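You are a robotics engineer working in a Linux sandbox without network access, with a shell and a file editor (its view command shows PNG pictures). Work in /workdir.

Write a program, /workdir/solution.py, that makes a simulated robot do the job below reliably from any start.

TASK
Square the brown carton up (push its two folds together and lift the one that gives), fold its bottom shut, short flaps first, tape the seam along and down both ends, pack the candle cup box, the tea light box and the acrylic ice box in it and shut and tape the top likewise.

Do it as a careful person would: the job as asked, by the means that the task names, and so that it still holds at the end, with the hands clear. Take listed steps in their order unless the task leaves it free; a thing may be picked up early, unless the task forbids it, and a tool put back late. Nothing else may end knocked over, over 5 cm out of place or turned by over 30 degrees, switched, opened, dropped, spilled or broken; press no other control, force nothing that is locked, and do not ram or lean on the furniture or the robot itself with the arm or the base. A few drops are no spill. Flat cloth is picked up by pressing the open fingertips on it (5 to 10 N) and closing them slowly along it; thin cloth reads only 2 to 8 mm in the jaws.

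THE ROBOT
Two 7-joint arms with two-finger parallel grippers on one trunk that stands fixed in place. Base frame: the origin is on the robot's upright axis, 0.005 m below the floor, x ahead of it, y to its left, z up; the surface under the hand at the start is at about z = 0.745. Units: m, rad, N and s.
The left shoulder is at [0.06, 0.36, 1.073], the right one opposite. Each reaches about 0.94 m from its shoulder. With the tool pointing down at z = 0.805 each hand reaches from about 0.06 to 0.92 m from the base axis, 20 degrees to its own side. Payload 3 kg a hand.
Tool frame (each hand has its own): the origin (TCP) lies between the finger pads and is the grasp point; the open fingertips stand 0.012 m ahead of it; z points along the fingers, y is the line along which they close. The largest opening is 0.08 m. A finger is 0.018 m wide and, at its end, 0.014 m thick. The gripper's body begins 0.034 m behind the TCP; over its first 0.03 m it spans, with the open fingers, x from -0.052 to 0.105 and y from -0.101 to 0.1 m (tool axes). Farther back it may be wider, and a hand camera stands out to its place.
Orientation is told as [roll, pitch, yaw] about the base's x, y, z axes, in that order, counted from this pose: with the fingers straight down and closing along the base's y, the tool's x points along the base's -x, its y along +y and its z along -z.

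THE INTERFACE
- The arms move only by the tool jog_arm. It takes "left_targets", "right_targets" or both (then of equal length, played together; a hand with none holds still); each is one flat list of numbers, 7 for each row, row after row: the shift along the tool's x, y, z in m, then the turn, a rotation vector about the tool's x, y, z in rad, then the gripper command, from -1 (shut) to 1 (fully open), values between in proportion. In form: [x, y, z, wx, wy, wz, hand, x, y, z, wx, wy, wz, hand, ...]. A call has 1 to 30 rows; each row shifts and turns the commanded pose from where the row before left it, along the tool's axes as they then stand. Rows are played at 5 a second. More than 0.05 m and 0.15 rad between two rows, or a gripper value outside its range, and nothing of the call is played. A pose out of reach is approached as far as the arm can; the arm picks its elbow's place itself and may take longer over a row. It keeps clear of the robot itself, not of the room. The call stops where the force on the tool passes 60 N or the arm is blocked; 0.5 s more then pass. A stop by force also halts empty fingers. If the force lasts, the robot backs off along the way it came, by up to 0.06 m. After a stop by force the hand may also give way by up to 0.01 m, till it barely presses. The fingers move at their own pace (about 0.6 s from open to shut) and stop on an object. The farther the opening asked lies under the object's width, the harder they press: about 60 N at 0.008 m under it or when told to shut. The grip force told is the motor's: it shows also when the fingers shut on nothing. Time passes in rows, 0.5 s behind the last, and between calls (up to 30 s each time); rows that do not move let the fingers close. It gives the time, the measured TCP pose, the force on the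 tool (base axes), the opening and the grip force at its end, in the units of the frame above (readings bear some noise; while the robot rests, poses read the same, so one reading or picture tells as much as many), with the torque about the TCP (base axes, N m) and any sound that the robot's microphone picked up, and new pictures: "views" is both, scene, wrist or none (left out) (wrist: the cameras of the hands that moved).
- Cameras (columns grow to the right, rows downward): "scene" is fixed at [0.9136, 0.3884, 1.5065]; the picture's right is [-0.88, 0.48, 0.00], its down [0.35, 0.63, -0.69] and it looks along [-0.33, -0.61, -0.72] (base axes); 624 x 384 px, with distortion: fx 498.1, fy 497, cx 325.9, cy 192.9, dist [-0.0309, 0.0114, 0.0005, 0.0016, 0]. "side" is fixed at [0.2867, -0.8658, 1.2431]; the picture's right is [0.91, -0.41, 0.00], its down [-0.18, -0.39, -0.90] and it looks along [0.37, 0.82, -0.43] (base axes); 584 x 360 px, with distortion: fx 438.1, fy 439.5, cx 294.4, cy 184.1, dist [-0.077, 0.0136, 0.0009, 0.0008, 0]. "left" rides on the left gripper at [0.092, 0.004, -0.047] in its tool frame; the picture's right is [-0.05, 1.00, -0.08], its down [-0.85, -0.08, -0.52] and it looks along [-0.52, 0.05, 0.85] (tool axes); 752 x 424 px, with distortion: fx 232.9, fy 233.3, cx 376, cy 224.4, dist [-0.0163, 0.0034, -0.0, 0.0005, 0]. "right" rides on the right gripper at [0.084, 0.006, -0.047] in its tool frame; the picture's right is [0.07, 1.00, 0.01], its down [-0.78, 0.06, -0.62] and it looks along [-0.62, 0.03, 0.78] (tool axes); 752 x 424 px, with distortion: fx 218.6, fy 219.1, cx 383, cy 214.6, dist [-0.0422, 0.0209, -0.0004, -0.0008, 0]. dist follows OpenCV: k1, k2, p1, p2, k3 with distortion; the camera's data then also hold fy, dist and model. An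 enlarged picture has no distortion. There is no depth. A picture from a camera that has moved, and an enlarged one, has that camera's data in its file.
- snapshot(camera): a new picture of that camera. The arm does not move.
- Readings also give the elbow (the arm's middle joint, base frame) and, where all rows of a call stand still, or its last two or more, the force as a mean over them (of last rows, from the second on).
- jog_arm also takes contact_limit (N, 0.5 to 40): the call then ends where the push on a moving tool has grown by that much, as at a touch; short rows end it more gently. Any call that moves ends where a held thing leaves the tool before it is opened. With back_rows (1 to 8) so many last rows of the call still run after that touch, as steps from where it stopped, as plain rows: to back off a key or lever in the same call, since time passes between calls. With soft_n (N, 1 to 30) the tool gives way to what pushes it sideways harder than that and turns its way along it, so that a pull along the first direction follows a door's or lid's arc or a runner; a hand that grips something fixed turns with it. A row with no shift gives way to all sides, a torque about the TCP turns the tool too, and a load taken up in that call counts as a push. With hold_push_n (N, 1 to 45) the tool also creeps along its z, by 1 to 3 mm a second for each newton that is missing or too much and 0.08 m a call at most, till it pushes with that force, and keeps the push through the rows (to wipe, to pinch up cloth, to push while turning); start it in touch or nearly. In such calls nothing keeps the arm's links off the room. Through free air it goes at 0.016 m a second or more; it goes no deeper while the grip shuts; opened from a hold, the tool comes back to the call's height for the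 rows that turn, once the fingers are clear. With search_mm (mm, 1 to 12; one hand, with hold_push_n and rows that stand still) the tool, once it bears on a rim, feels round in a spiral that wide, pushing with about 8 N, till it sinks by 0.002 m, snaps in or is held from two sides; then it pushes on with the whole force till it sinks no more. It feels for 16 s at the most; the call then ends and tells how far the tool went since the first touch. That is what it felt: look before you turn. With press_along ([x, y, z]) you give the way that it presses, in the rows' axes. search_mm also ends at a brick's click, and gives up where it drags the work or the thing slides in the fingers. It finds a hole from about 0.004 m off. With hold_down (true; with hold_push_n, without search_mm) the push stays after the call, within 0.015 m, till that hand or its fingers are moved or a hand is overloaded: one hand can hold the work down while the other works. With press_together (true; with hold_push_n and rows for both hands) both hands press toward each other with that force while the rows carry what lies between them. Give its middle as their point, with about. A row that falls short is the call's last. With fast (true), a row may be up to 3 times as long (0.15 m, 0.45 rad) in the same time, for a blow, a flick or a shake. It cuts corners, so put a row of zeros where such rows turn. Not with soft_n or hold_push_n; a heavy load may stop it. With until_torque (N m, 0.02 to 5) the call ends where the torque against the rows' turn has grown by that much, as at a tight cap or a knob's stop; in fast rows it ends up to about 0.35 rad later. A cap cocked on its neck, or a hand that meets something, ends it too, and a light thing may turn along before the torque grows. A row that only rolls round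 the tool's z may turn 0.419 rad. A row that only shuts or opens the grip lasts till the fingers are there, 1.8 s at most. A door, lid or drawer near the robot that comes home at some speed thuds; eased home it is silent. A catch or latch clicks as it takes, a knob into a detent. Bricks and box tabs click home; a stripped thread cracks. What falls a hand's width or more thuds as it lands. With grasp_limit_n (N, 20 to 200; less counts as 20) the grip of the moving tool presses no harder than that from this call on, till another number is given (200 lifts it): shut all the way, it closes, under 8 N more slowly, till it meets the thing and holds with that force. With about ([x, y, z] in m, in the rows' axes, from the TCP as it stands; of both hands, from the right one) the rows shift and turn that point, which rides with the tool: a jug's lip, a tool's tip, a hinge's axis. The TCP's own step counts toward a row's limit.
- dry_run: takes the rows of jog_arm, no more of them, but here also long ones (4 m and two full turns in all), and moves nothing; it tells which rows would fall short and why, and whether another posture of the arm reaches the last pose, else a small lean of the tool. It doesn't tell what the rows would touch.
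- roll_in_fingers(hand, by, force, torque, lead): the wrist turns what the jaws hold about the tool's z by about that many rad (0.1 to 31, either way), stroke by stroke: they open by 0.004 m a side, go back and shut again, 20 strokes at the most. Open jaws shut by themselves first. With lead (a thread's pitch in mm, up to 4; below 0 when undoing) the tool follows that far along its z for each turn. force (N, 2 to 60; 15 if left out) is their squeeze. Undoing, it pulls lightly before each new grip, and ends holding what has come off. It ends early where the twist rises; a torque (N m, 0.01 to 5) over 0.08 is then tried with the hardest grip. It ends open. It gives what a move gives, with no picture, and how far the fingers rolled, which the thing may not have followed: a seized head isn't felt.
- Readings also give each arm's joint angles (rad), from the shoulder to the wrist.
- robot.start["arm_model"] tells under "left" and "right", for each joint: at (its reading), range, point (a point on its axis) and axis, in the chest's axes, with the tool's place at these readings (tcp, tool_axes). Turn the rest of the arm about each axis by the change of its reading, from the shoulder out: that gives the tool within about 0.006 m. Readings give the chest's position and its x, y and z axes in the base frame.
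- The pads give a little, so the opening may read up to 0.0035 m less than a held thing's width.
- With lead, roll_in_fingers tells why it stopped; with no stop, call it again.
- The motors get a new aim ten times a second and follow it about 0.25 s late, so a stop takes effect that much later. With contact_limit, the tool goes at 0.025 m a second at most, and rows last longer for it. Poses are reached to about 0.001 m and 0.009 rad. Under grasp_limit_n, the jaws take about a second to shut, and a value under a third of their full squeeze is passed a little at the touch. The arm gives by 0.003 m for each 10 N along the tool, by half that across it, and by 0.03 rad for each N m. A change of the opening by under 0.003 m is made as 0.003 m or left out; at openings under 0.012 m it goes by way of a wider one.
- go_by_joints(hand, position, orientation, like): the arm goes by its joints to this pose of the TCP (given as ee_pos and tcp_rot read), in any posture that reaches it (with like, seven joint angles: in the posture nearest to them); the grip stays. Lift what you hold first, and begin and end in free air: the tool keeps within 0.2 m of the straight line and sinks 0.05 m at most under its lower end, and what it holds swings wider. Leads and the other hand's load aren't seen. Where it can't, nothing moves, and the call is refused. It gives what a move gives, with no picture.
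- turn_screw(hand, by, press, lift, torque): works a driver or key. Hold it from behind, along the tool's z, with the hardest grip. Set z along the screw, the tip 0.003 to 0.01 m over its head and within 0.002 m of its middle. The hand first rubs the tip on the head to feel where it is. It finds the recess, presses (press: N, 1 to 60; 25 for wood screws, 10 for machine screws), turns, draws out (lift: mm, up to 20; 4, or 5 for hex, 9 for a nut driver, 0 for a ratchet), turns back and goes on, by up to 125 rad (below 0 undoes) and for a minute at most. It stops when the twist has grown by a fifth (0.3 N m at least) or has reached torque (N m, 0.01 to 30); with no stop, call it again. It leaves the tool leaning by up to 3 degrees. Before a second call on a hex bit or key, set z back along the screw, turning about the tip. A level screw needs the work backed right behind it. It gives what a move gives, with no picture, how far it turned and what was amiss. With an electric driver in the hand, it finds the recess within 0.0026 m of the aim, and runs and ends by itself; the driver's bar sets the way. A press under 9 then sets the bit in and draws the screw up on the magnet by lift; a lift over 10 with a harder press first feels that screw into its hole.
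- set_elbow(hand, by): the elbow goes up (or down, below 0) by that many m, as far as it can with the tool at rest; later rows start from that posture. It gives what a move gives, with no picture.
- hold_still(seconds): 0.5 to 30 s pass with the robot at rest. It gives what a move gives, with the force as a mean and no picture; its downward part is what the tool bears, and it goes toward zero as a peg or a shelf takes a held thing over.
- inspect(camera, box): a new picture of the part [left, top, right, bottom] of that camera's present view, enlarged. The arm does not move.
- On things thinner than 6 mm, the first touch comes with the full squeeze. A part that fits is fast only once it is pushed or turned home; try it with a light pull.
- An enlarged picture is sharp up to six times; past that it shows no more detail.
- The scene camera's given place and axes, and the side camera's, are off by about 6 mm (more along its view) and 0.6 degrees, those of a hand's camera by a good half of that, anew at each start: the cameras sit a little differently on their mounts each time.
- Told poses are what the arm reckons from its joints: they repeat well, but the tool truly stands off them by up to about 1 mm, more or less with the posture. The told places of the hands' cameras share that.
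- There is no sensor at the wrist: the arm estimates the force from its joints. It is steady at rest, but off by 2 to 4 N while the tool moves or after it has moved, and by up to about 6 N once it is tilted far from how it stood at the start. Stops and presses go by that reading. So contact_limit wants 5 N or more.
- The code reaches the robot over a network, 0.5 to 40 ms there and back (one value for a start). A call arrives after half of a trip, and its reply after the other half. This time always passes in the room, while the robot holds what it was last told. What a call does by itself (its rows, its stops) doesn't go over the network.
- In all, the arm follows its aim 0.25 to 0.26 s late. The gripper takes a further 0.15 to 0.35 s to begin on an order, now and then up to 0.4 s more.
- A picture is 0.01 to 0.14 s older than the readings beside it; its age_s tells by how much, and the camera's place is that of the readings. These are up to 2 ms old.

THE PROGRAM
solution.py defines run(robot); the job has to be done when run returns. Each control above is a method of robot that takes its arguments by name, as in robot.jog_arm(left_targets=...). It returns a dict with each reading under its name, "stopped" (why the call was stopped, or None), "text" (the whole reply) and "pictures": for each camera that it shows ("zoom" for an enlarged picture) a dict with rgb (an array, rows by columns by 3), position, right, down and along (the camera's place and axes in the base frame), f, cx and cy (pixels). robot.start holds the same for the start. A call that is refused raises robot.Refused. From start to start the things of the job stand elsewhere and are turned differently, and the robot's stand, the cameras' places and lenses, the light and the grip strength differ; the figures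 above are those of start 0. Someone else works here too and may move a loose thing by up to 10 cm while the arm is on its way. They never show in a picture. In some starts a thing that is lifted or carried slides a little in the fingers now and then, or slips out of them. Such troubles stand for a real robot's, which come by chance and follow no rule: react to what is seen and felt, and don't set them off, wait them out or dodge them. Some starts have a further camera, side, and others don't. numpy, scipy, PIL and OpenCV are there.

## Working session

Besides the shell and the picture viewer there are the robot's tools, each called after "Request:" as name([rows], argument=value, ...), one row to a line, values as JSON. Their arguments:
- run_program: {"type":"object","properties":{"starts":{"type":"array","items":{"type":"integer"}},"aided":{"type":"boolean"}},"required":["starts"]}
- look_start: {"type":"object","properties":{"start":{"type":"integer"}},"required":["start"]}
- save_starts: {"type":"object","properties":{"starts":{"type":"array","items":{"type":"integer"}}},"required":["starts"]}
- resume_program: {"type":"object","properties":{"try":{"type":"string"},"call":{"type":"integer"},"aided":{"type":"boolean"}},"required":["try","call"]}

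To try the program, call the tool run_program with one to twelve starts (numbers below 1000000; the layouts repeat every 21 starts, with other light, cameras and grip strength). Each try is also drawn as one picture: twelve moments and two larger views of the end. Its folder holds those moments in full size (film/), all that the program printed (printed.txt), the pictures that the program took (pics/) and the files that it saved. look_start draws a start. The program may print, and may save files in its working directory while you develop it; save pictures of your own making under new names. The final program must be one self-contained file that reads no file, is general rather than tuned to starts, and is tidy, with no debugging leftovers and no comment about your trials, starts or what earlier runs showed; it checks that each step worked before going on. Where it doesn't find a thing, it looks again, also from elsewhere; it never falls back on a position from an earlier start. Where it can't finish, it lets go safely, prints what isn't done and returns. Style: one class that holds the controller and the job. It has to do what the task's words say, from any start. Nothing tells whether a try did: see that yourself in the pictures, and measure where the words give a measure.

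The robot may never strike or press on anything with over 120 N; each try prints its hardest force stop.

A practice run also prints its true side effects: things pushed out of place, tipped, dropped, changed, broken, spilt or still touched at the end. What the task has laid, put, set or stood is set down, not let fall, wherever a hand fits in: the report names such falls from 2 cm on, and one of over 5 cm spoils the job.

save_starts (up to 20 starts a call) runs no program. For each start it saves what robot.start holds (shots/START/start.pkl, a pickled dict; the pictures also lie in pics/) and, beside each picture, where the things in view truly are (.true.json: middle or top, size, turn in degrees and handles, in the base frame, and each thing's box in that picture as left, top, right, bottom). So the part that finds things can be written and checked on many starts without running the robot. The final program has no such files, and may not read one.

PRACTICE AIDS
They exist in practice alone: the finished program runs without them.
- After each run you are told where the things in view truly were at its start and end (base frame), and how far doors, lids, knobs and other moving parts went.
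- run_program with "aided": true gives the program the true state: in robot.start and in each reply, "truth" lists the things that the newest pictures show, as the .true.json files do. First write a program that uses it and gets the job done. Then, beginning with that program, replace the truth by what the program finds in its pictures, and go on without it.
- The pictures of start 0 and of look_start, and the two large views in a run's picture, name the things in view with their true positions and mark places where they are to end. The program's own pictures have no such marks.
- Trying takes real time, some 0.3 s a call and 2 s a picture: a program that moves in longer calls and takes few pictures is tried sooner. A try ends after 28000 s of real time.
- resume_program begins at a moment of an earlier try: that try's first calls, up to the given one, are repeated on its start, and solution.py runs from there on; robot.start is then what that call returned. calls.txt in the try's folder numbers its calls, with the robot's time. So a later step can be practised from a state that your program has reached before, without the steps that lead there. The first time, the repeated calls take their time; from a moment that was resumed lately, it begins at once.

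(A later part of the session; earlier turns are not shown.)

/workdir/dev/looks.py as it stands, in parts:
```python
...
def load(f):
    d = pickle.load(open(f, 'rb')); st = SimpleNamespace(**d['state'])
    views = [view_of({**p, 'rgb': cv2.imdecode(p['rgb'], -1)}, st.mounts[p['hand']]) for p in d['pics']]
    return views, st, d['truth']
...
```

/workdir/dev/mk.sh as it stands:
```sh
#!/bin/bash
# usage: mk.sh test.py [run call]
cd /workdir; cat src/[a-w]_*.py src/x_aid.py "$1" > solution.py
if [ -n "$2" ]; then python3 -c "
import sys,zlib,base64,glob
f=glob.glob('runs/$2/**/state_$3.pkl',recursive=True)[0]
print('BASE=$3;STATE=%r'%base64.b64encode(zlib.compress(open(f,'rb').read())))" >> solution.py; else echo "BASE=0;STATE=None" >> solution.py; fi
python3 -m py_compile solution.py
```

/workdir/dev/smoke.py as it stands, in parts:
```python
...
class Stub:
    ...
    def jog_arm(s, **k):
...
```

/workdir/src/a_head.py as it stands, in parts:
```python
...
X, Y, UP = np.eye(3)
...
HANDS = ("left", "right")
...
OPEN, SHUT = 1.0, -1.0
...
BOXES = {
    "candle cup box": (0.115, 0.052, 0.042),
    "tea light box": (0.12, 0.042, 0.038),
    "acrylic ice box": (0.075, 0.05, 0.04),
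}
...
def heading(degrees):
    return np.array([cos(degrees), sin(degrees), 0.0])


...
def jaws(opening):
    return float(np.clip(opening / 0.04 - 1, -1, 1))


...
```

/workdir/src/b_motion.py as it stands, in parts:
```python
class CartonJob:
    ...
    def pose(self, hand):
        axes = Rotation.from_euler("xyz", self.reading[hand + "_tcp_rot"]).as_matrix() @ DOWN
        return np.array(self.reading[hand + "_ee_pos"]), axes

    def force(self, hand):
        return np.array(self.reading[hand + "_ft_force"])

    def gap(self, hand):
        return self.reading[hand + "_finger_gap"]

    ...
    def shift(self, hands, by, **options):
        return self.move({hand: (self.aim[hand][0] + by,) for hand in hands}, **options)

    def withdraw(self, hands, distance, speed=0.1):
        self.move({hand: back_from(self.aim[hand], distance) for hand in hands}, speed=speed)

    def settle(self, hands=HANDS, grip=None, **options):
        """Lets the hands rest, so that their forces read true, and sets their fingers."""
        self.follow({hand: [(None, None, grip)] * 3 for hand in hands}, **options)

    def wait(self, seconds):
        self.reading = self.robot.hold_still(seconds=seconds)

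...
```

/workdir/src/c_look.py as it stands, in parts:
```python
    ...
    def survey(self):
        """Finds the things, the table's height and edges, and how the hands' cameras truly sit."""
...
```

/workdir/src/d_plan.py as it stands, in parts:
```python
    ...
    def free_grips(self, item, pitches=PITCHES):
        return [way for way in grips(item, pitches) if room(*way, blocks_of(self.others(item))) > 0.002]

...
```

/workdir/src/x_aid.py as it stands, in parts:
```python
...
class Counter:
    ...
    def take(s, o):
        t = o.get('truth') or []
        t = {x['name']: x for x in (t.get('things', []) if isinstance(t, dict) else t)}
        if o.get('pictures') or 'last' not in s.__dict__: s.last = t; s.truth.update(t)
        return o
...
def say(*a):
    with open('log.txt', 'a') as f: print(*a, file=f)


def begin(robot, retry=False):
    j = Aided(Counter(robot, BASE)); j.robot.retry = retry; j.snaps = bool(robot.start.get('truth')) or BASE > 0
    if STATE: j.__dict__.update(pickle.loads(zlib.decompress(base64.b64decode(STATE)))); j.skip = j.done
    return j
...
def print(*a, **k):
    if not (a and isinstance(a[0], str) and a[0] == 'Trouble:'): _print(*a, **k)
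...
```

```bash
cd /workdir && cat > solution.py <<'EOF'
def run(robot):
    def g(w, n=5, **k):
        o = robot.jog_arm(left_targets=[0, 0, 0, 0, 0, 0, w / 0.04 - 1] * n, **k)
        return '%.4f %.1f N %s' % (o['left_finger_gap'], o['left_finger_force'], [l[:50] for l in o['text'].split('\n') if 'heard' in l or 'stopped' in l] or '')
    print(robot.start['left_finger_gap'])
    for t in (0.052, 0.0515, 0.051, 0.0505, 0.05, 0.0495, 0.049, 0.0485, 0.048, 0.047):
        print(t, '|', g(t + 0.005, grasp_limit_n=20), '|', g(t))
EOF
grep -h "load: .*box" runs/08[24]_start*/log.txt | awk '{print $3, $(NF-2), $(NF-1)}' | sort | uniq -c | awk '{printf "%s ", $0; if (NR%5==0) print ""}'; echo; for s in 24 50 21 22 23 28 31 36 53 58 62; do echo -n "$s: "; grep -h "load: tape" runs/084_start$s/log.txt | head -1 | awk '{printf "%s ", $(NF-1)}'; grep -h "load: .*box" runs/084_start$s/log.txt | awk '{printf "%s %s %s, ", $3, $(NF-2), $(NF-1)}'; echo; done
```

```text
      1 acrylic 0.0487 12       1 acrylic 0.0490 12       2 acrylic 0.0490 16       1 acrylic 0.0492 19       1 acrylic 0.0494 16 
      2 acrylic 0.0494 17       1 acrylic 0.0494 18       1 acrylic 0.0496 12       1 acrylic 0.0496 16       2 acrylic 0.0496 18 
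      2 acrylic 0.0496 19       1 acrylic 0.0496 20       1 acrylic 0.0497 10       1 acrylic 0.0497 16       3 acrylic 0.0497 17 
      1 acrylic 0.0497 18       1 acrylic 0.0497 9       1 acrylic 0.0498 9       2 acrylic 0.0499 11       2 acrylic 0.0499 9 
      1 acrylic 0.0500 14       1 acrylic 0.0500 21       2 acrylic 0.0500 9       1 candle 0.0408 10       1 candle 0.0505 16 
      2 candle 0.0505 7       1 candle 0.0506 14       2 candle 0.0506 16       3 candle 0.0509 16       1 candle 0.0509 18 
      3 candle 0.0510 12       1 candle 0.0510 13       2 candle 0.0510 15       1 candle 0.0510 16       1 candle 0.0511 18 
      1 candle 0.0512 14       1 candle 0.0512 15       2 candle 0.0512 16       1 candle 0.0512 17       1 candle 0.0514 17 
      1 candle 0.0514 18       4 candle 0.0515 16       1 candle 0.0515 17       2 candle 0.0516 10       1 candle 0.0516 18 
      1 candle 0.0516 19       1 candle 0.0516 8       2 candle 0.0516 9       1 candle 0.0517 12       2 candle 0.0517 9 
      1 candle 0.0519 9       1 tea 0.0364 7       1 tea 0.0369 9       1 tea 0.0405 14       1 tea 0.0407 15 
      1 tea 0.0407 16       1 tea 0.0409 17       1 tea 0.0410 15       2 tea 0.0410 17       1 tea 0.0410 19 
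      1 tea 0.0410 20       1 tea 0.0411 14       1 tea 0.0412 16       1 tea 0.0412 17       1 tea 0.0413 14 
      1 tea 0.0413 15       1 tea 0.0413 16       3 tea 0.0414 16       2 tea 0.0414 17       1 tea 0.0414 19 
      1 tea 0.0415 12       1 tea 0.0415 14       1 tea 0.0415 15       1 tea 0.0416 10       1 tea 0.0416 17 
      2 tea 0.0416 18       1 tea 0.0416 19       2 tea 0.0416 8       2 tea 0.0418 10       1 tea 0.0418 17 
      1 tea 0.0418 18       1 tea 0.0418 8       3 tea 0.0418 9 
24: 43 acrylic 0.0490 12, candle 0.0505 7, candle 0.0505 7, tea 0.0369 9, acrylic 0.0487 12, 
50: candle 0.0408 10, tea 0.0364 7, 
21: 22 tea 0.0416 8, candle 0.0516 9, acrylic 0.0497 9, candle 0.0516 9, tea 0.0416 8, acrylic 0.0500 9, 
22: 64 candle 0.0516 18, tea 0.0418 18, acrylic 0.0496 20, candle 0.0516 19, tea 0.0416 19, acrylic 0.0496 18, 
23: 60 candle 0.0515 16, tea 0.0414 17, acrylic 0.0497 17, acrylic 0.0497 17, candle 0.0511 18, tea 0.0414 16, tea 0.0414 16, acrylic 0.0497 17, 
28: 50 candle 0.0510 15, tea 0.0413 14, tea 0.0413 16, candle 0.0510 16, candle 0.0510 13, tea 0.0410 15, 
31: 24 candle 0.0517 9, tea 0.0418 9, acrylic 0.0500 9, candle 0.0517 9, tea 0.0418 9, acrylic 0.0498 9, 
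36: 51 candle 0.0512 14, tea 0.0412 16, candle 0.0512 16, candle 0.0512 15, tea 0.0415 15, tea 0.0412 17, acrylic 0.0496 18, 
53: 65 candle 0.0514 18, tea 0.0416 18, acrylic 0.0496 19, candle 0.0514 17, tea 0.0414 19, acrylic 0.0496 19, 
58: 45 candle 0.0509 16, tea 0.0410 17, acrylic 0.0490 16, candle 0.0505 16, tea 0.0407 16, acrylic 0.0490 16, 
62: 61 candle 0.0515 17, tea 0.0416 18, acrylic 0.0500 21, candle 0.0515 16, tea 0.0416 17, acrylic 0.0497 18, 
```

Request:
resume_program(try="084_start50", call=18)

```text
start 50: the program ran to its end; ended at 126 s after 20 calls; force stops 0; side effects: order cups broken; picture: runs/085_start50/film.png
truly, at the start (base frame, m): brown carton middle [0.636, -0.215, 0.737], turned -44.0 degrees; candle cup box middle [0.482, -0.029, 0.756], turned -85.0 degrees; brown carton inside top [0.605, -0.247, 0.806], turned -44.0 degrees; tea light box middle [0.668, 0.028, 0.754], turned 157.0 degrees; acrylic ice box middle [0.658, 0.187, 0.755], turned -68.0 degrees; brown carton left bottom flap middle [0.56, -0.254, 0.743], turned to 0.0 degrees (shut 90.0, open 0.0); brown carton front bottom flap middle [0.577, -0.276, 0.737], turned to 0.0 degrees (shut 90.0, open 0.0); brown carton left wall middle [0.616, -0.196, 0.743], turned to 2.0 degrees (shut 90.0, open 0.0); brown carton left top flap middle [0.673, -0.137, 0.743], turned to 0.0 degrees (shut 90.0, open 0.0); brown carton back bottom flap middle [0.674, -0.37, 0.745], turned to 0.0 degrees (shut 90.0, open 0.0); brown carton front top flap middle [0.695, -0.154, 0.737], turned to 0.0 degrees (shut 90.0, open 0.0); brown carton right bottom flap middle [0.697, -0.386, 0.739], turned to -0.0 degrees (shut 90.0, open 0.0); brown carton back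 wall middle [0.733, -0.309, 0.745], turned to 178.0 degrees (shut 90.0, open 0.0)
truly, at the end (base frame, m): brown carton middle [0.636, -0.215, 0.737], turned -44.0 degrees; candle cup box middle [0.482, -0.029, 0.756], turned -85.0 degrees; brown carton inside top [0.605, -0.247, 0.806], turned -44.0 degrees; tea light box middle [0.668, 0.028, 0.754], turned 157.0 degrees; acrylic ice box middle [0.658, 0.187, 0.755], turned -68.0 degrees; brown carton left wall middle [0.616, -0.196, 0.743], turned to 2.0 degrees (shut 90.0, open 0.0); brown carton left top flap middle [0.673, -0.137, 0.743], turned to 0.0 degrees (shut 90.0, open 0.0); brown carton left bottom flap middle [0.56, -0.254, 0.743], turned to 0.0 degrees (shut 90.0, open 0.0); brown carton front top flap middle [0.695, -0.154, 0.737], turned to 0.0 degrees (shut 90.0, open 0.0); brown carton front bottom flap middle [0.577, -0.276, 0.737], turned to 0.0 degrees (shut 90.0, open 0.0); brown carton back wall middle [0.733, -0.309, 0.745], turned to 178.0 degrees (shut 90.0, open 0.0); brown carton back top flap middle [0.792, -0.247, 0.745], turned to 0.0 degrees (shut 90.0, open 0.0); brown carton back bottom flap middle [0.674, -0.37, 0.745], turned to 0.0 degrees (shut 90.0, open 0.0); brown carton right wall middle [0.753, -0.328, 0.739], turned to 2.0 degrees (shut 90.0, open 0.0); brown carton right top flap middle [0.81, -0.269, 0.739], turned to -0.0 degrees (shut 90.0, open 0.0); brown carton right bottom flap middle [0.697, -0.386, 0.739], turned to -0.0 degrees (shut 90.0, open 0.0)
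truly, parts that move: brown carton left bottom flap turns from 90 (shut) to 0 (open) degrees: 0 at the start, 0 to 0 on the way, 0 at the end; brown carton front bottom flap turns from 90 (shut) to 0 (open) degrees: 0 at the start, 0 to 0 on the way, 0 at the end; brown carton left wall turns from 90 (shut) to 0 (open) degrees: 2 at the start, 2 to 2 on the way, 2 at the end; brown carton left top flap turns from 90 (shut) to 0 (open) degrees: 0 at the start, 0 to 0 on the way, 0 at the end; brown carton back bottom flap turns from 90 (shut) to 0 (open) degrees: 0 at the start, 0 to 0 on the way, 0 at the end; brown carton front top flap turns from 90 (shut) to 0 (open) degrees: 0 at the start, 0 to 0 on the way, 0 at the end; brown carton right bottom flap turns from 90 (shut) to 0 (open) degrees: -0 at the start, -0 to -0 on the way, -0 at the end; brown carton back wall turns from 90 (shut) to 0 (open) degrees: 178 at the start, 178 to 178 on the way, 178 at the end
0.0683
0.052 | 0.0571 0.0 N  | 0.0524 0.0 N 
0.0515 | 0.0561 0.0 N  | 0.0513 1.5 N 
0.051 | 0.0554 0.2 N  | 0.0513 1.8 N 
0.0505 | 0.0551 0.0 N  | 0.0510 3.0 N 
0.05 | 0.0551 0.0 N  | 0.0503 0.1 N ['heard: crack', 'stopped in row 4 (left hand): the held thing left ']
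0.0495 | 0.0544 0.0 N  | 0.0493 0.1 N 
0.049 | 0.0544 0.0 N  | 0.0493 0.1 N 
0.0485 | 0.0534 0.1 N  | 0.0483 0.1 N 
0.048 | 0.0534 0.1 N  | 0.0483 0.0 N 
0.047 | 0.0524 0.1 N  | 0.0473 0.0 N
```

```bash
cd /workdir && grep -l "crack" runs/*/printed.txt runs/*/log.txt 2>/dev/null; for f in $(grep -l "crack" runs/0[0-7]*/printed.txt runs/0[0-7]*/log.txt 2>/dev/null | head -6); do echo "## $f"; grep -B3 -A2 crack $f | cut -c1-170 | head -24; done; cat shots/4/pics/000_scene.true.json | python3 -c "
import json,sys
d=json.load(sys.stdin); d=d.get('things',d) if isinstance(d,dict) else d
for x in d:
    if 'box' in x['name']: print(x)"
```

```text
runs/085_start50/printed.txt
runs/061_start14/log.txt
runs/062_start14/log.txt
runs/075_start15/log.txt
runs/084_start24/log.txt
runs/084_start50/log.txt
## runs/061_start14/log.txt
12 work: [0.48  0.064 0.   ] {True: 10, False: -90} [0.47 0.08]
14 found: candle cup box off [-0. -1. -0.] yaw 0.6 support 0.80
16 approach: candle cup box off [-0. -1. -0.] yaw 0.6 | there off [-1. -2. -0.] yaw 0.5 | gain -0.00 support 0.51
  [20] ['heard: crack']
23 trouble:  L[ 2.6  0.2 -1.6] R[ 0.1  0.4 -1.1] | th 2.0  mid [ 0.424 -0.158  0.749] yaw -120.5 T [ 0.86 -0.51 -0.  ]
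TROUBLE require:57 < check_load:1030 < take:1023 < clear_away:1072 < make_room:1081 < make_room_to_open:1086 the candle cup box is not in the fingers
## runs/062_start14/log.txt
0.047 gap 0.0494 force 13.5 [ 1.2 -0.2  0.7] [0.002, -0.386, -1.934] [0.4516 0.088  0.7814]
    gap 0.0494 force 13.6 [1.1 0.3 1. ] [0.002, -0.386, -1.934] [0.4515 0.088  0.7814]
0.044 gap 0.0477 force 15.8 [ 1.2 -0.2  0.5] [0.002, -0.386, -1.934] [0.4516 0.0875 0.7815]
  [27] ['heard: crack']
    gap 0.0467 force 15.8 [ 1.2 -0.5  0. ] [0.002, -0.386, -1.927] [0.4516 0.0874 0.7815]
0.03 gap 0.0465 force 16.4 [ 0.8 -0.8  1.3] [0.003, -0.384, -1.927] [0.4512 0.0878 0.7816]
## runs/075_start15/log.txt
26 lowered: [ 0.0001  0.0006 -0.0016] L[-2.9  1.1  1. ] R[-1.3  0.  -1.4] | th 2.0  mid [ 0.73  -0.338  0.75 ] yaw -30.1 T [0.5  0.87 0.  ]
32 found: tea light box off [-1.  1. -0.] yaw 0.3 support 0.88
34 approach: tea light box off [-1.  1. -0.] yaw 0.3 | there off [-0.  0. -0.] yaw 0.1 | gain 0.01 support 0.60
  [36] ['heard: crack']
40 trouble:  L[-1.5  0.8 -0.1] R[ 0.  -0.3 -2.2] | th 2.0  mid [ 0.73  -0.337  0.75 ] yaw -29.9 T [0.5  0.87 0.  ]
TROUBLE require:72 < check_load:1151 < take:1135 < clear_away:1193 < make_room:1204 < make_room_to_open:1209 the tea light box is not in the fingers
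{'name': 'candle cup box', 'centre': [0.432, 0.028, 0.766], 'size': [0.115, 0.052, 0.042], 'yaw': 99.0, 'tilt': 0, 'foot_top_z': [0.745, 0.787], 'box': [260, 268, 336, 337]}
{'name': 'tea light box', 'centre': [0.557, 0.047, 0.764], 'size': [0.12, 0.042, 0.038], 'yaw': -57.0, 'tilt': 0, 'foot_top_z': [0.745, 0.783], 'box': [227, 228, 284, 291]}
{'name': 'acrylic ice box', 'centre': [0.694, 0.132, 0.765], 'size': [0.075, 0.05, 0.04], 'yaw': -83.0, 'tilt': 0, 'foot_top_z': [0.745, 0.785], 'box': [165, 208, 214, 250]}
```

```bash
cd /workdir && cut -c1-60 runs/062_start14/log.txt | head -30; tail -25 runs/062_start14/solution.py | cut -c1-200 | head -24; for r in 063 064; do for d in runs/${r}_*; do echo $d; cut -c1-80 $d/log.txt | head -24; done; done; grep -A12 "def close_on" runs/075_start15/solution.py
```

```text
start gap 0.0680 force 0.0 [ 1.6 -0.2  1.1] [0.003, -0.386, 
0.051 gap 0.0511 force 6.3 [1.3 0.4 0.5] [0.002, -0.386, -1.
    gap 0.0511 force 6.6 [0.9 0.5 0.8] [0.002, -0.386, -1.93
0.05 gap 0.0511 force 6.0 [ 1.1  0.4 -0.1] [0.002, -0.386, -
    gap 0.0511 force 5.8 [ 1.   0.3 -0.1] [0.002, -0.386, -1
0.049 gap 0.0505 force 12.3 [0.6 0.6 1. ] [0.0, -0.386, -1.9
    gap 0.0505 force 11.9 [0.8 0.  0.2] [0.002, -0.386, -1.9
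0.047 gap 0.0494 force 13.5 [ 1.2 -0.2  0.7] [0.002, -0.386,
    gap 0.0494 force 13.6 [1.1 0.3 1. ] [0.002, -0.386, -1.9
0.044 gap 0.0477 force 15.8 [ 1.2 -0.2  0.5] [0.002, -0.386,
  [27] ['heard: crack']
    gap 0.0467 force 15.8 [ 1.2 -0.5  0. ] [0.002, -0.386, -
0.03 gap 0.0465 force 16.4 [ 0.8 -0.8  1.3] [0.003, -0.384, 
    gap 0.0462 force 15.9 [ 0.  -0.5  2. ] [0.003, -0.384, -
0.0 gap 0.0464 force 16.7 [-0.1 -0.4  3.8] [0.003, -0.384, -
    gap 0.0462 force 16.3 [ 0.2 -0.5  4. ] [0.003, -0.384, -
0.049 gap 0.0502 force 0.0 [ 1.3 -1.2  1.3] [0.003, -0.384, 
    gap 0.0502 force 0.0 [ 1.3 -1.1  1.3] [0.003, -0.384, -1
0.0 gap 0.0464 force 16.5 [ 0.9 -1.   1.5] [0.003, -0.384, -
    gap 0.0464 force 16.9 [ 0.7 -0.9  1.3] [0.003, -0.384, -
def say(*a):
    with open('log.txt', 'a') as f: print(*a, file=f)


def begin(robot, retry=False):
    j = Aided(Counter(robot, BASE)); j.robot.retry = retry; j.snaps = bool(robot.start.get('truth')) or BASE > 0
    if STATE: j.__dict__.update(pickle.loads(zlib.decompress(base64.b64decode(STATE)))); j.skip = j.done
    return j
def zoom(s, cam, P, rad):
    pic = s.robot.snapshot(camera=cam)['pictures'][cam]; d = P - pic['position']; z = d @ pic['along']
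    u, v, r = pic['cx'] + pic['f'] * (d @ pic['right']) / z, pic['cy'] + pic['f'] * (d @ pic['down']) / z, rad / z * pic['f']
    H, W = pic['rgb'].shape[:2]
    s.robot.inspect(camera=cam, box=[int(max(0, u - r * W / H)), int(max(0, v - r)), int(min(W, u + r * W / H)), int(min(H, v + r))])

def run(robot):
    s = begin(robot); s.skip = 0
    s.aim = {h: s.pose(h) for h in HANDS}
    h = min(HANDS, key=lambda h: s.aim[h][0][2]); s.grip[h] = jaws(s.gap(h))
    def tell(t): say(t, 'gap %.4f force %.1f' % (s.gap(h), s.reading[h + '_finger_force']), s.force(h), s.reading[h + '_tcp_rot'], s.pose(h)[0])
    tell('start')
    for w in (0.056, 0.051, 0.056, 0.050, 0.056, 0.049, 0.056, 0.047, 0.056, 0.044, 0.056, 0.03, 0.056, 0.0, 0.068, 0.049, 0.068, 0.0):
        s.settle([h], jaws(w), grasp_limit_n=20); 
        if w < 0.055:
            tell(w); s.settle([h]); tell('   ')
runs/063_start13
start gap 0.0677 force 0.0 [-2.6 -4.   4.1] [0.0, -0.384, -1.699] [0.7061 0.0754
shut gap 0.0513 force 18.2 [-2.6 -4.3  3.8] [0.0, -0.384, -1.699] [0.7061 0.0764
   gap 0.0513 force 18.2 [-2.2 -4.   3.7] [0.0, -0.384, -1.699] [0.7061 0.0765 0
0.06 gap 0.0513 force 18.4 [ 1.6 -1.6  1.8] [-0.002, -0.384, -1.699] [0.7061 0.0
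  [22] ['stopped in row 3 (left hand): the held thing left the tool; the command
0.2 gap 0.0286 force 0.1 [-2.  -2.2  1.4] [-0.002, -0.386, -1.696] [0.7064 0.076
runs/064_start1
runs/064_start10
runs/064_start13
runs/064_start14
runs/064_start2
runs/064_start4
    def close_on(self, hand, item):
        """Grips the gun with full force and a box gently. The soft one is not squeezed by more than it can spring back."""
        self.settle([hand], jaws(item.size[1] - 0.003) if item.name == SOFT else SHUT,
                    grasp_limit_n=200 if item is self.gun else 20)
        self.settle([hand])

    def load_width(self):
        return HANDLE if self.load.item is self.gun else self.load.item.size[1]

    def has_load(self):
        return abs(self.gap(self.load.hand) - self.load_width()) < 0.005 and self.reading[self.load.hand + "_finger_force"] > 3

    def check_load(self):
```

```bash
cd /workdir && cat > dev/t7.py <<'EOF'

def run(robot):
    s = begin(robot); s.skip = 0
    def tell(h): return '%.4f %4.1f%s' % (s.gap(h), s.reading[h + '_finger_force'], ' CRACK' * ('crack' in s.reading['text']))
    def close_on(h, item):
        limit = LIMITS[item.name]
        def g(w, n=4):
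            s.reading = s.robot.jog_arm(**{h + '_targets': [0, 0, 0, 0, 0, 0, jaws(w)] * n}, grasp_limit_n=limit); return tell(h)
        say(item.name, limit)
        for d in np.arange(0, 0.0046, 0.0005):
            w = item.size[1] - d
            say('%.4f' % w, *[g(w + 0.004) + ' > ' + g(w) + ' |' for _ in range(2)])
        s.settle([h], OPEN); s.withdraw([h], 0.05); raise RuntimeError
    s.close_on = close_on
    for b in s.boxes:
        with suppress(RuntimeError): s.take(b, [b])
LIMITS = dict(zip(BOXES, (200, 20, 20)))
EOF
dev/mk.sh dev/t7.py 084_start50 12
```

```text
(no output)
```

Request:
resume_program(try="084_start50", call=12)

```text
start 50: the program ran to its end; ended at 275 s after 137 calls; force stops 0; side effects: order cups broken; order lights broken; order ice broken; picture: runs/086_start50/film.png
truly, at the start (base frame, m): brown carton middle [0.636, -0.215, 0.737], turned -44.0 degrees; candle cup box middle [0.482, -0.029, 0.756], turned -85.0 degrees; brown carton inside top [0.605, -0.247, 0.806], turned -44.0 degrees; tea light box middle [0.668, 0.028, 0.754], turned 157.0 degrees; acrylic ice box middle [0.658, 0.187, 0.755], turned -68.0 degrees; brown carton left bottom flap middle [0.56, -0.254, 0.743], turned to 0.0 degrees (shut 90.0, open 0.0); brown carton front bottom flap middle [0.577, -0.276, 0.737], turned to 0.0 degrees (shut 90.0, open 0.0); brown carton left wall middle [0.616, -0.196, 0.743], turned to 2.0 degrees (shut 90.0, open 0.0); brown carton left top flap middle [0.673, -0.137, 0.743], turned to 0.0 degrees (shut 90.0, open 0.0); brown carton back bottom flap middle [0.674, -0.37, 0.745], turned to 0.0 degrees (shut 90.0, open 0.0); brown carton front top flap middle [0.695, -0.154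, 0.737], turned to 0.0 degrees (shut 90.0, open 0.0); brown carton right bottom flap middle [0.697, -0.386, 0.739], turned to -0.0 degrees (shut 90.0, open 0.0); brown carton back wall middle [0.733, -0.309, 0.745], turned to 178.0 degrees (shut 90.0, open 0.0)
truly, at the end (base frame, m): brown carton middle [0.636, -0.215, 0.737], turned -44.0 degrees; candle cup box middle [0.483, -0.029, 0.756], turned -85.0 degrees; brown carton inside top [0.605, -0.247, 0.806], turned -44.0 degrees; tea light box middle [0.669, 0.029, 0.754], turned 157.0 degrees; acrylic ice box middle [0.659, 0.187, 0.755], turned -68.0 degrees; leaflet middle [0.952, 0.088, 0.867], turned -39.0 degrees; brown carton left top flap middle [0.673, -0.137, 0.743], turned to 0.0 degrees (shut 90.0, open 0.0); brown carton front top flap middle [0.695, -0.154, 0.737], turned to 0.0 degrees (shut 90.0, open 0.0); brown carton left wall middle [0.616, -0.196, 0.743], turned to 2.0 degrees (shut 90.0, open 0.0)
truly, parts that move: brown carton left bottom flap turns from 90 (shut) to 0 (open) degrees: 0 at the start, 0 to 0 on the way, 0 at the end; brown carton front bottom flap turns from 90 (shut) to 0 (open) degrees: 0 at the start, 0 to 0 on the way, 0 at the end; brown carton left wall turns from 90 (shut) to 0 (open) degrees: 2 at the start, 2 to 2 on the way, 2 at the end; brown carton left top flap turns from 90 (shut) to 0 (open) degrees: 0 at the start, 0 to 0 on the way, 0 at the end; brown carton back bottom flap turns from 90 (shut) to 0 (open) degrees: 0 at the start, 0 to 0 on the way, 0 at the end; brown carton front top flap turns from 90 (shut) to 0 (open) degrees: 0 at the start, 0 to 0 on the way, 0 at the end; brown carton right bottom flap turns from 90 (shut) to 0 (open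) degrees: -0 at the start, -0 to -0 on the way, -0 at the end; brown carton back wall turns from 90 (shut) to 0 (open) degrees: 178 at the start, 178 to 178 on the way, 178 at the end
```

```bash
cd /workdir && cut -c1-110 runs/086_start50/log.txt
```

```text
14 approach: candle cup box at [ 0.482 -0.029  0.756] 94.7 | there at [ 0.482 -0.029  0.756] 94.6 | gain -0.00
candle cup box 200
0.0520 0.0561  0.0 > 0.0520  0.1 | 0.0561  0.0 > 0.0520  0.1 |
0.0515 0.0551  0.1 > 0.0513  1.1 | 0.0554  0.1 > 0.0517  0.9 |
0.0510 0.0547  0.0 > 0.0513  1.4 | 0.0554  0.1 > 0.0507  5.5 |
  [29] ['heard: crack']
0.0505 0.0547  0.1 > 0.0503  0.1 CRACK | 0.0544  0.0 > 0.0503  0.0 |
0.0500 0.0544  0.0 > 0.0503  0.1 | 0.0544  0.0 > 0.0503  0.1 |
0.0495 0.0534  0.1 > 0.0493  0.1 | 0.0534  0.0 > 0.0493  0.0 |
0.0490 0.0534  0.1 > 0.0493  0.0 | 0.0534  0.1 > 0.0493  0.0 |
0.0485 0.0524  0.0 > 0.0483  0.1 | 0.0524  0.0 > 0.0483  0.1 |
0.0480 0.0524  0.1 > 0.0483  0.0 | 0.0524  0.1 > 0.0483  0.1 |
0.0475 0.0513  0.1 > 0.0473  0.1 | 0.0513  0.0 > 0.0473  0.0 |
59 approach: tea light box at [0.669 0.028 0.754] 156.8 | there at [0.668 0.028 0.754] 156.9 | gain 0.00 suppo
tea light box 20
0.0420 0.0462  0.0 > 0.0422  0.5 | 0.0462  0.2 > 0.0422  0.3 |
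0.0415 0.0452  0.2 > 0.0415  1.2 | 0.0456  0.0 > 0.0418  0.9 |
0.0410 0.0449  0.0 > 0.0415  2.0 | 0.0456  0.0 > 0.0405  5.5 |
  [74] ['heard: crack']
0.0405 0.0445  0.1 > 0.0405  0.0 CRACK | 0.0445  0.0 > 0.0405  0.1 |
0.0400 0.0445  0.0 > 0.0405  0.1 | 0.0445  0.0 > 0.0405  0.0 |
0.0395 0.0435  0.1 > 0.0394  0.1 | 0.0435  0.0 > 0.0394  0.0 |
0.0390 0.0435  0.0 > 0.0394  0.0 | 0.0435  0.0 > 0.0394  0.1 |
0.0385 0.0425  0.0 > 0.0384  0.1 | 0.0425  0.1 > 0.0384  0.0 |
0.0380 0.0425  0.0 > 0.0384  0.1 | 0.0425  0.0 > 0.0384  0.0 |
0.0375 0.0415  0.0 > 0.0374  0.0 | 0.0415  0.0 > 0.0374  0.0 |
106 approach: acrylic ice box at [0.658 0.187 0.755] 111.9 | there at [0.659 0.186 0.755] 112.0 | gain 0.00 su
acrylic ice box 20
0.0500 0.0541  0.1 > 0.0503  0.4 | 0.0541  0.0 > 0.0503  0.6 |
0.0495 0.0530  0.1 > 0.0496  1.4 | 0.0537  0.0 > 0.0500  0.9 |
0.0490 0.0530  0.1 > 0.0496  1.7 | 0.0527  0.0 > 0.0496  2.5 |
0.0485 0.0524  0.0 > 0.0493  3.2 | 0.0524  0.1 > 0.0493  3.3 |
0.0480 0.0524  0.1 > 0.0490  2.9 | 0.0517  0.0 > 0.0486  2.6 |
  [129] ['heard: crack', 'stopped in row 4 (left hand): the held thing left the tool; the commanded pose is no
0.0475 0.0517  0.1 > 0.0476  0.0 CRACK | 0.0513  0.1 > 0.0476  0.1 |
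0.0470 0.0513  0.0 > 0.0476  0.1 | 0.0513  0.0 > 0.0476  0.1 |
0.0465 0.0507  0.1 > 0.0466  0.2 | 0.0507  0.0 > 0.0466  0.1 |
0.0460 0.0507  0.0 > 0.0466  0.0 | 0.0507  0.0 > 0.0466  0.1 |
0.0455 0.0496  0.0 > 0.0456  0.1 | 0.0496  0.0 > 0.0456  0.1 |
```

```bash
cd /workdir && cat > dev/t7.py <<'EOF'

def run(robot):
    s = begin(robot); s.skip = 0
    def tell(h): return '%.4f %4.1f%s' % (s.gap(h), s.reading[h + '_finger_force'], ' CRACK' * ('crack' in s.reading['text']))
    def g(h, w, n=4, limit=20):
        s.grip[h] = jaws(w)
        s.reading = s.robot.jog_arm(**{h + '_targets': [0, 0, 0, 0, 0, 0, jaws(w)] * n}, grasp_limit_n=limit); return '%.4f>' % w + tell(h)
    def slide(h):
        s.wait(0.5); f0 = s.force(h)[2]; out = []
        for _ in range(4):
            s.shift([h], -UP * 0.0012); s.wait(0.5); out.append(round(s.force(h)[2] - f0, 1))
        s.shift([h], UP * 0.02, speed=0.03); s.wait(1); out.append(round(s.force(h)[2] - f0, 1))
        t = tell(h); s.shift([h], -UP * 0.0152, speed=0.03)
        return np.array(out), t
    say('empty', g('left', 0, 8, 200), g('left', 0.03, 4, 20), g('left', 0, 8, 20), g('left', 0.08))
    def close_on(h, item):
        w = item.size[1]; say(item.name, h)
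        if 'candle' in item.name:
            for d in (0.0003, 0.0007):
                say(g(h, w + 0.004), g(h, w - d)); say(*slide(h))
            g(h, w + 0.006); s.shift([h], UP * 0.011)
            say('shallow', g(h, w - 0.003, 6))
        if 'tea' in item.name:
            s.shift([h], heading(item.yaw) * 0.053)
            say('end', g(h, w - 0.003, 6))
        if 'ice' in item.name:
            say(g(h, w + 0.004), g(h, w - 0.0012)); say(*slide(h))
            say('no impact', g(h, w - 0.004))
            say('shut', g(h, 0, 8)); say(*slide(h))
        s.settle([h], OPEN); s.withdraw([h], 0.05); raise RuntimeError
    s.close_on = close_on
    for b in s.boxes:
        try: s.take(b, [b], (0,))
        except RuntimeError as e:
            say('..', e); s.aim = {h: s.pose(h) for h in HANDS}; s.settle(HANDS, OPEN)
EOF
dev/mk.sh dev/t7.py 084_start50 12
```

```text
(no output)
```

Request:
resume_program(try="084_start50", call=12)

```text
start 50: the program ran to its end; ended at 175 s after 84 calls; force stops 0; side effects: order cups broken; order ice broken; picture: runs/087_start50/film.png
truly, at the start (base frame, m): brown carton middle [0.636, -0.215, 0.737], turned -44.0 degrees; candle cup box middle [0.482, -0.029, 0.756], turned -85.0 degrees; brown carton inside top [0.605, -0.247, 0.806], turned -44.0 degrees; tea light box middle [0.668, 0.028, 0.754], turned 157.0 degrees; acrylic ice box middle [0.658, 0.187, 0.755], turned -68.0 degrees; brown carton left bottom flap middle [0.56, -0.254, 0.743], turned to 0.0 degrees (shut 90.0, open 0.0); brown carton front bottom flap middle [0.577, -0.276, 0.737], turned to 0.0 degrees (shut 90.0, open 0.0); brown carton left wall middle [0.616, -0.196, 0.743], turned to 2.0 degrees (shut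 90.0, open 0.0); brown carton left top flap middle [0.673, -0.137, 0.743], turned to 0.0 degrees (shut 90.0, open 0.0); brown carton back bottom flap middle [0.674, -0.37, 0.745], turned to 0.0 degrees (shut 90.0, open 0.0); brown carton front top flap middle [0.695, -0.154, 0.737], turned to 0.0 degrees (shut 90.0, open 0.0); brown carton right bottom flap middle [0.697, -0.386, 0.739], turned to -0.0 degrees (shut 90.0, open 0.0); brown carton back wall middle [0.733, -0.309, 0.745], turned to 178.0 degrees (shut 90.0, open 0.0)
truly, at the end (base frame, m): brown carton middle [0.636, -0.215, 0.737], turned -44.0 degrees; candle cup box middle [0.478, -0.029, 0.753], turned -85.0 degrees; brown carton inside top [0.605, -0.247, 0.806], turned -44.0 degrees; tea light box middle [0.668, 0.028, 0.754], turned 157.0 degrees; acrylic ice box middle [0.658, 0.188, 0.755], turned -68.0 degrees; leaflet middle [0.952, 0.088, 0.867], turned -39.0 degrees; brown carton left top flap middle [0.673, -0.137, 0.743], turned to 0.0 degrees (shut 90.0, open 0.0); brown carton front top flap middle [0.695, -0.154, 0.737], turned to 0.0 degrees (shut 90.0, open 0.0); brown carton left wall middle [0.616, -0.196, 0.743], turned to 2.0 degrees (shut 90.0, open 0.0)
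truly, parts that move: brown carton left bottom flap turns from 90 (shut) to 0 (open) degrees: 0 at the start, 0 to 0 on the way, 0 at the end; brown carton front bottom flap turns from 90 (shut) to 0 (open) degrees: 0 at the start, 0 to 0 on the way, 0 at the end; brown carton left wall turns from 90 (shut) to 0 (open) degrees: 2 at the start, 2 to 2 on the way, 2 at the end; brown carton left top flap turns from 90 (shut) to 0 (open) degrees: 0 at the start, 0 to 0 on the way, 0 at the end; brown carton back bottom flap turns from 90 (shut) to 0 (open) degrees: 0 at the start, 0 to 0 on the way, 0 at the end; brown carton front top flap turns from 90 (shut) to 0 (open) degrees: 0 at the start, 0 to 0 on the way, 0 at the end; brown carton right bottom flap turns from 90 (shut) to 0 (open) degrees: -0 at the start, -0 to -0 on the way, -0 at the end; brown carton back wall turns from 90 (shut) to 0 (open) degrees: 178 at the start, 178 to 178 on the way, 178 at the end
```

```bash
cd /workdir && cut -c1-130 runs/087_start50/log.txt
```

```text
empty 0.0000>0.0000 22.3 0.0300>0.0299  0.0 0.0000>0.0000  6.6 0.0800>0.0799  0.1
18 approach: candle cup box at [ 0.482 -0.029  0.756] 94.7 | there at [ 0.482 -0.029  0.756] 94.6 | gain -0.00 support 0.91
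candle cup box right
0.0560>0.0561  0.1 0.0517>0.0520  0.3
[-0.6 -0.5 -0.4 -0.4 -0.8] 0.0520  0.0
  [34] ['heard: crack']
0.0560>0.0561  0.0 CRACK 0.0513>0.0510  0.1
[20.7 21.5 22.9 23.4 -5.4] 0.0510  0.0
shallow 0.0490>0.0490  0.0
.. 
56 approach: tea light box at [0.669 0.028 0.754] 156.8 | there at [0.67  0.028 0.754] 156.7 | gain 0.00 support 0.91
tea light box left
  [59] ['stopped in row 5 (left hand): the held thing left the tool; the commanded pose is now the measured one']
end 0.0390>0.0388  0.3
.. 
64 approach: acrylic ice box at [0.658 0.187 0.755] 111.9 | there at [0.659 0.186 0.755] 111.9 | gain 0.00 support 0.72
acrylic ice box left
0.0540>0.0537  0.0 0.0488>0.0496  1.5
[ 2.6  5.4  5.4  4.  -1.7] 0.0496  2.5
no impact 0.0460>0.0476  9.4
  [81] ['heard: crack']
shut 0.0000>0.0394 16.1 CRACK
[ 6.1  7.7  7.9  7.2 -4.3] 0.0377 16.4
.. 
```

```bash
cd /workdir && cat > dev/t7.py <<'EOF'

def run(robot):
    s = begin(robot); s.skip = 0; s.survey()
    def tell(h): return '%.1f %4.1f%s' % (s.gap(h) * 1000, s.reading[h + '_finger_force'], ' CRACK' * ('crack' in s.reading['text']))
    def g(h, w, n=5, limit=20):
        s.grip[h] = jaws(w)
        s.reading = s.robot.jog_arm(**{h + '_targets': [0, 0, 0, 0, 0, 0, jaws(w)] * n}, grasp_limit_n=limit); return '%.1f>' % (w * 1000) + tell(h)
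    def slide(h):
        s.wait(0.5); f0 = s.force(h)[2]; out = []
        for _ in range(2):
            s.shift([h], -UP * 0.0018); s.wait(0.5); out.append(round(s.force(h)[2] - f0, 1))
        s.shift([h], UP * 0.012, speed=0.03); s.shift([h], -UP * 0.001, speed=0.03); s.wait(1); out.append(round(s.force(h)[2] - f0, 1))
        t = tell(h); s.shift([h], -UP * 0.0074, speed=0.03)
        return np.array(out), t
    def close_on(h, item):
        w = item.size[1]
        for d in (0.001, 0.0016, 0.0024):
            say('T', item.name[:3], g(h, w + 0.004)[:9], g(h, w - d), *slide(h))
        raise RuntimeError
    s.close_on = close_on
    for b in s.boxes:
        if not s.free_grips(b): continue
        try: s.take(b, [b])
        except RuntimeError as e:
            if str(e): say('T ..', str(e)[:60])
            s.aim = {h: s.pose(h) for h in HANDS}; s.settle(HANDS, jaws(0.068)); s.withdraw(HANDS, 0.04); s.settle(HANDS, OPEN)
EOF
dev/mk.sh dev/t7.py; for s in 24 21 22 23 28 31 36 53 58 62; do echo -n "$s: "; grep -h "load: tape" runs/084_start$s/log.txt | head -1 | awk '{printf "%s %s; ", $(NF-2), $(NF-1)}'; done
```

```text
24: 0.0220 43; 21: 0.0219 22; 22: 0.0220 64; 23: 0.0220 60; 28: 0.0219 50; 31: 0.0220 24; 36: 0.0220 51; 53: 0.0221 65; 58: 0.0220 45; 62: 0.0220 61; 
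```

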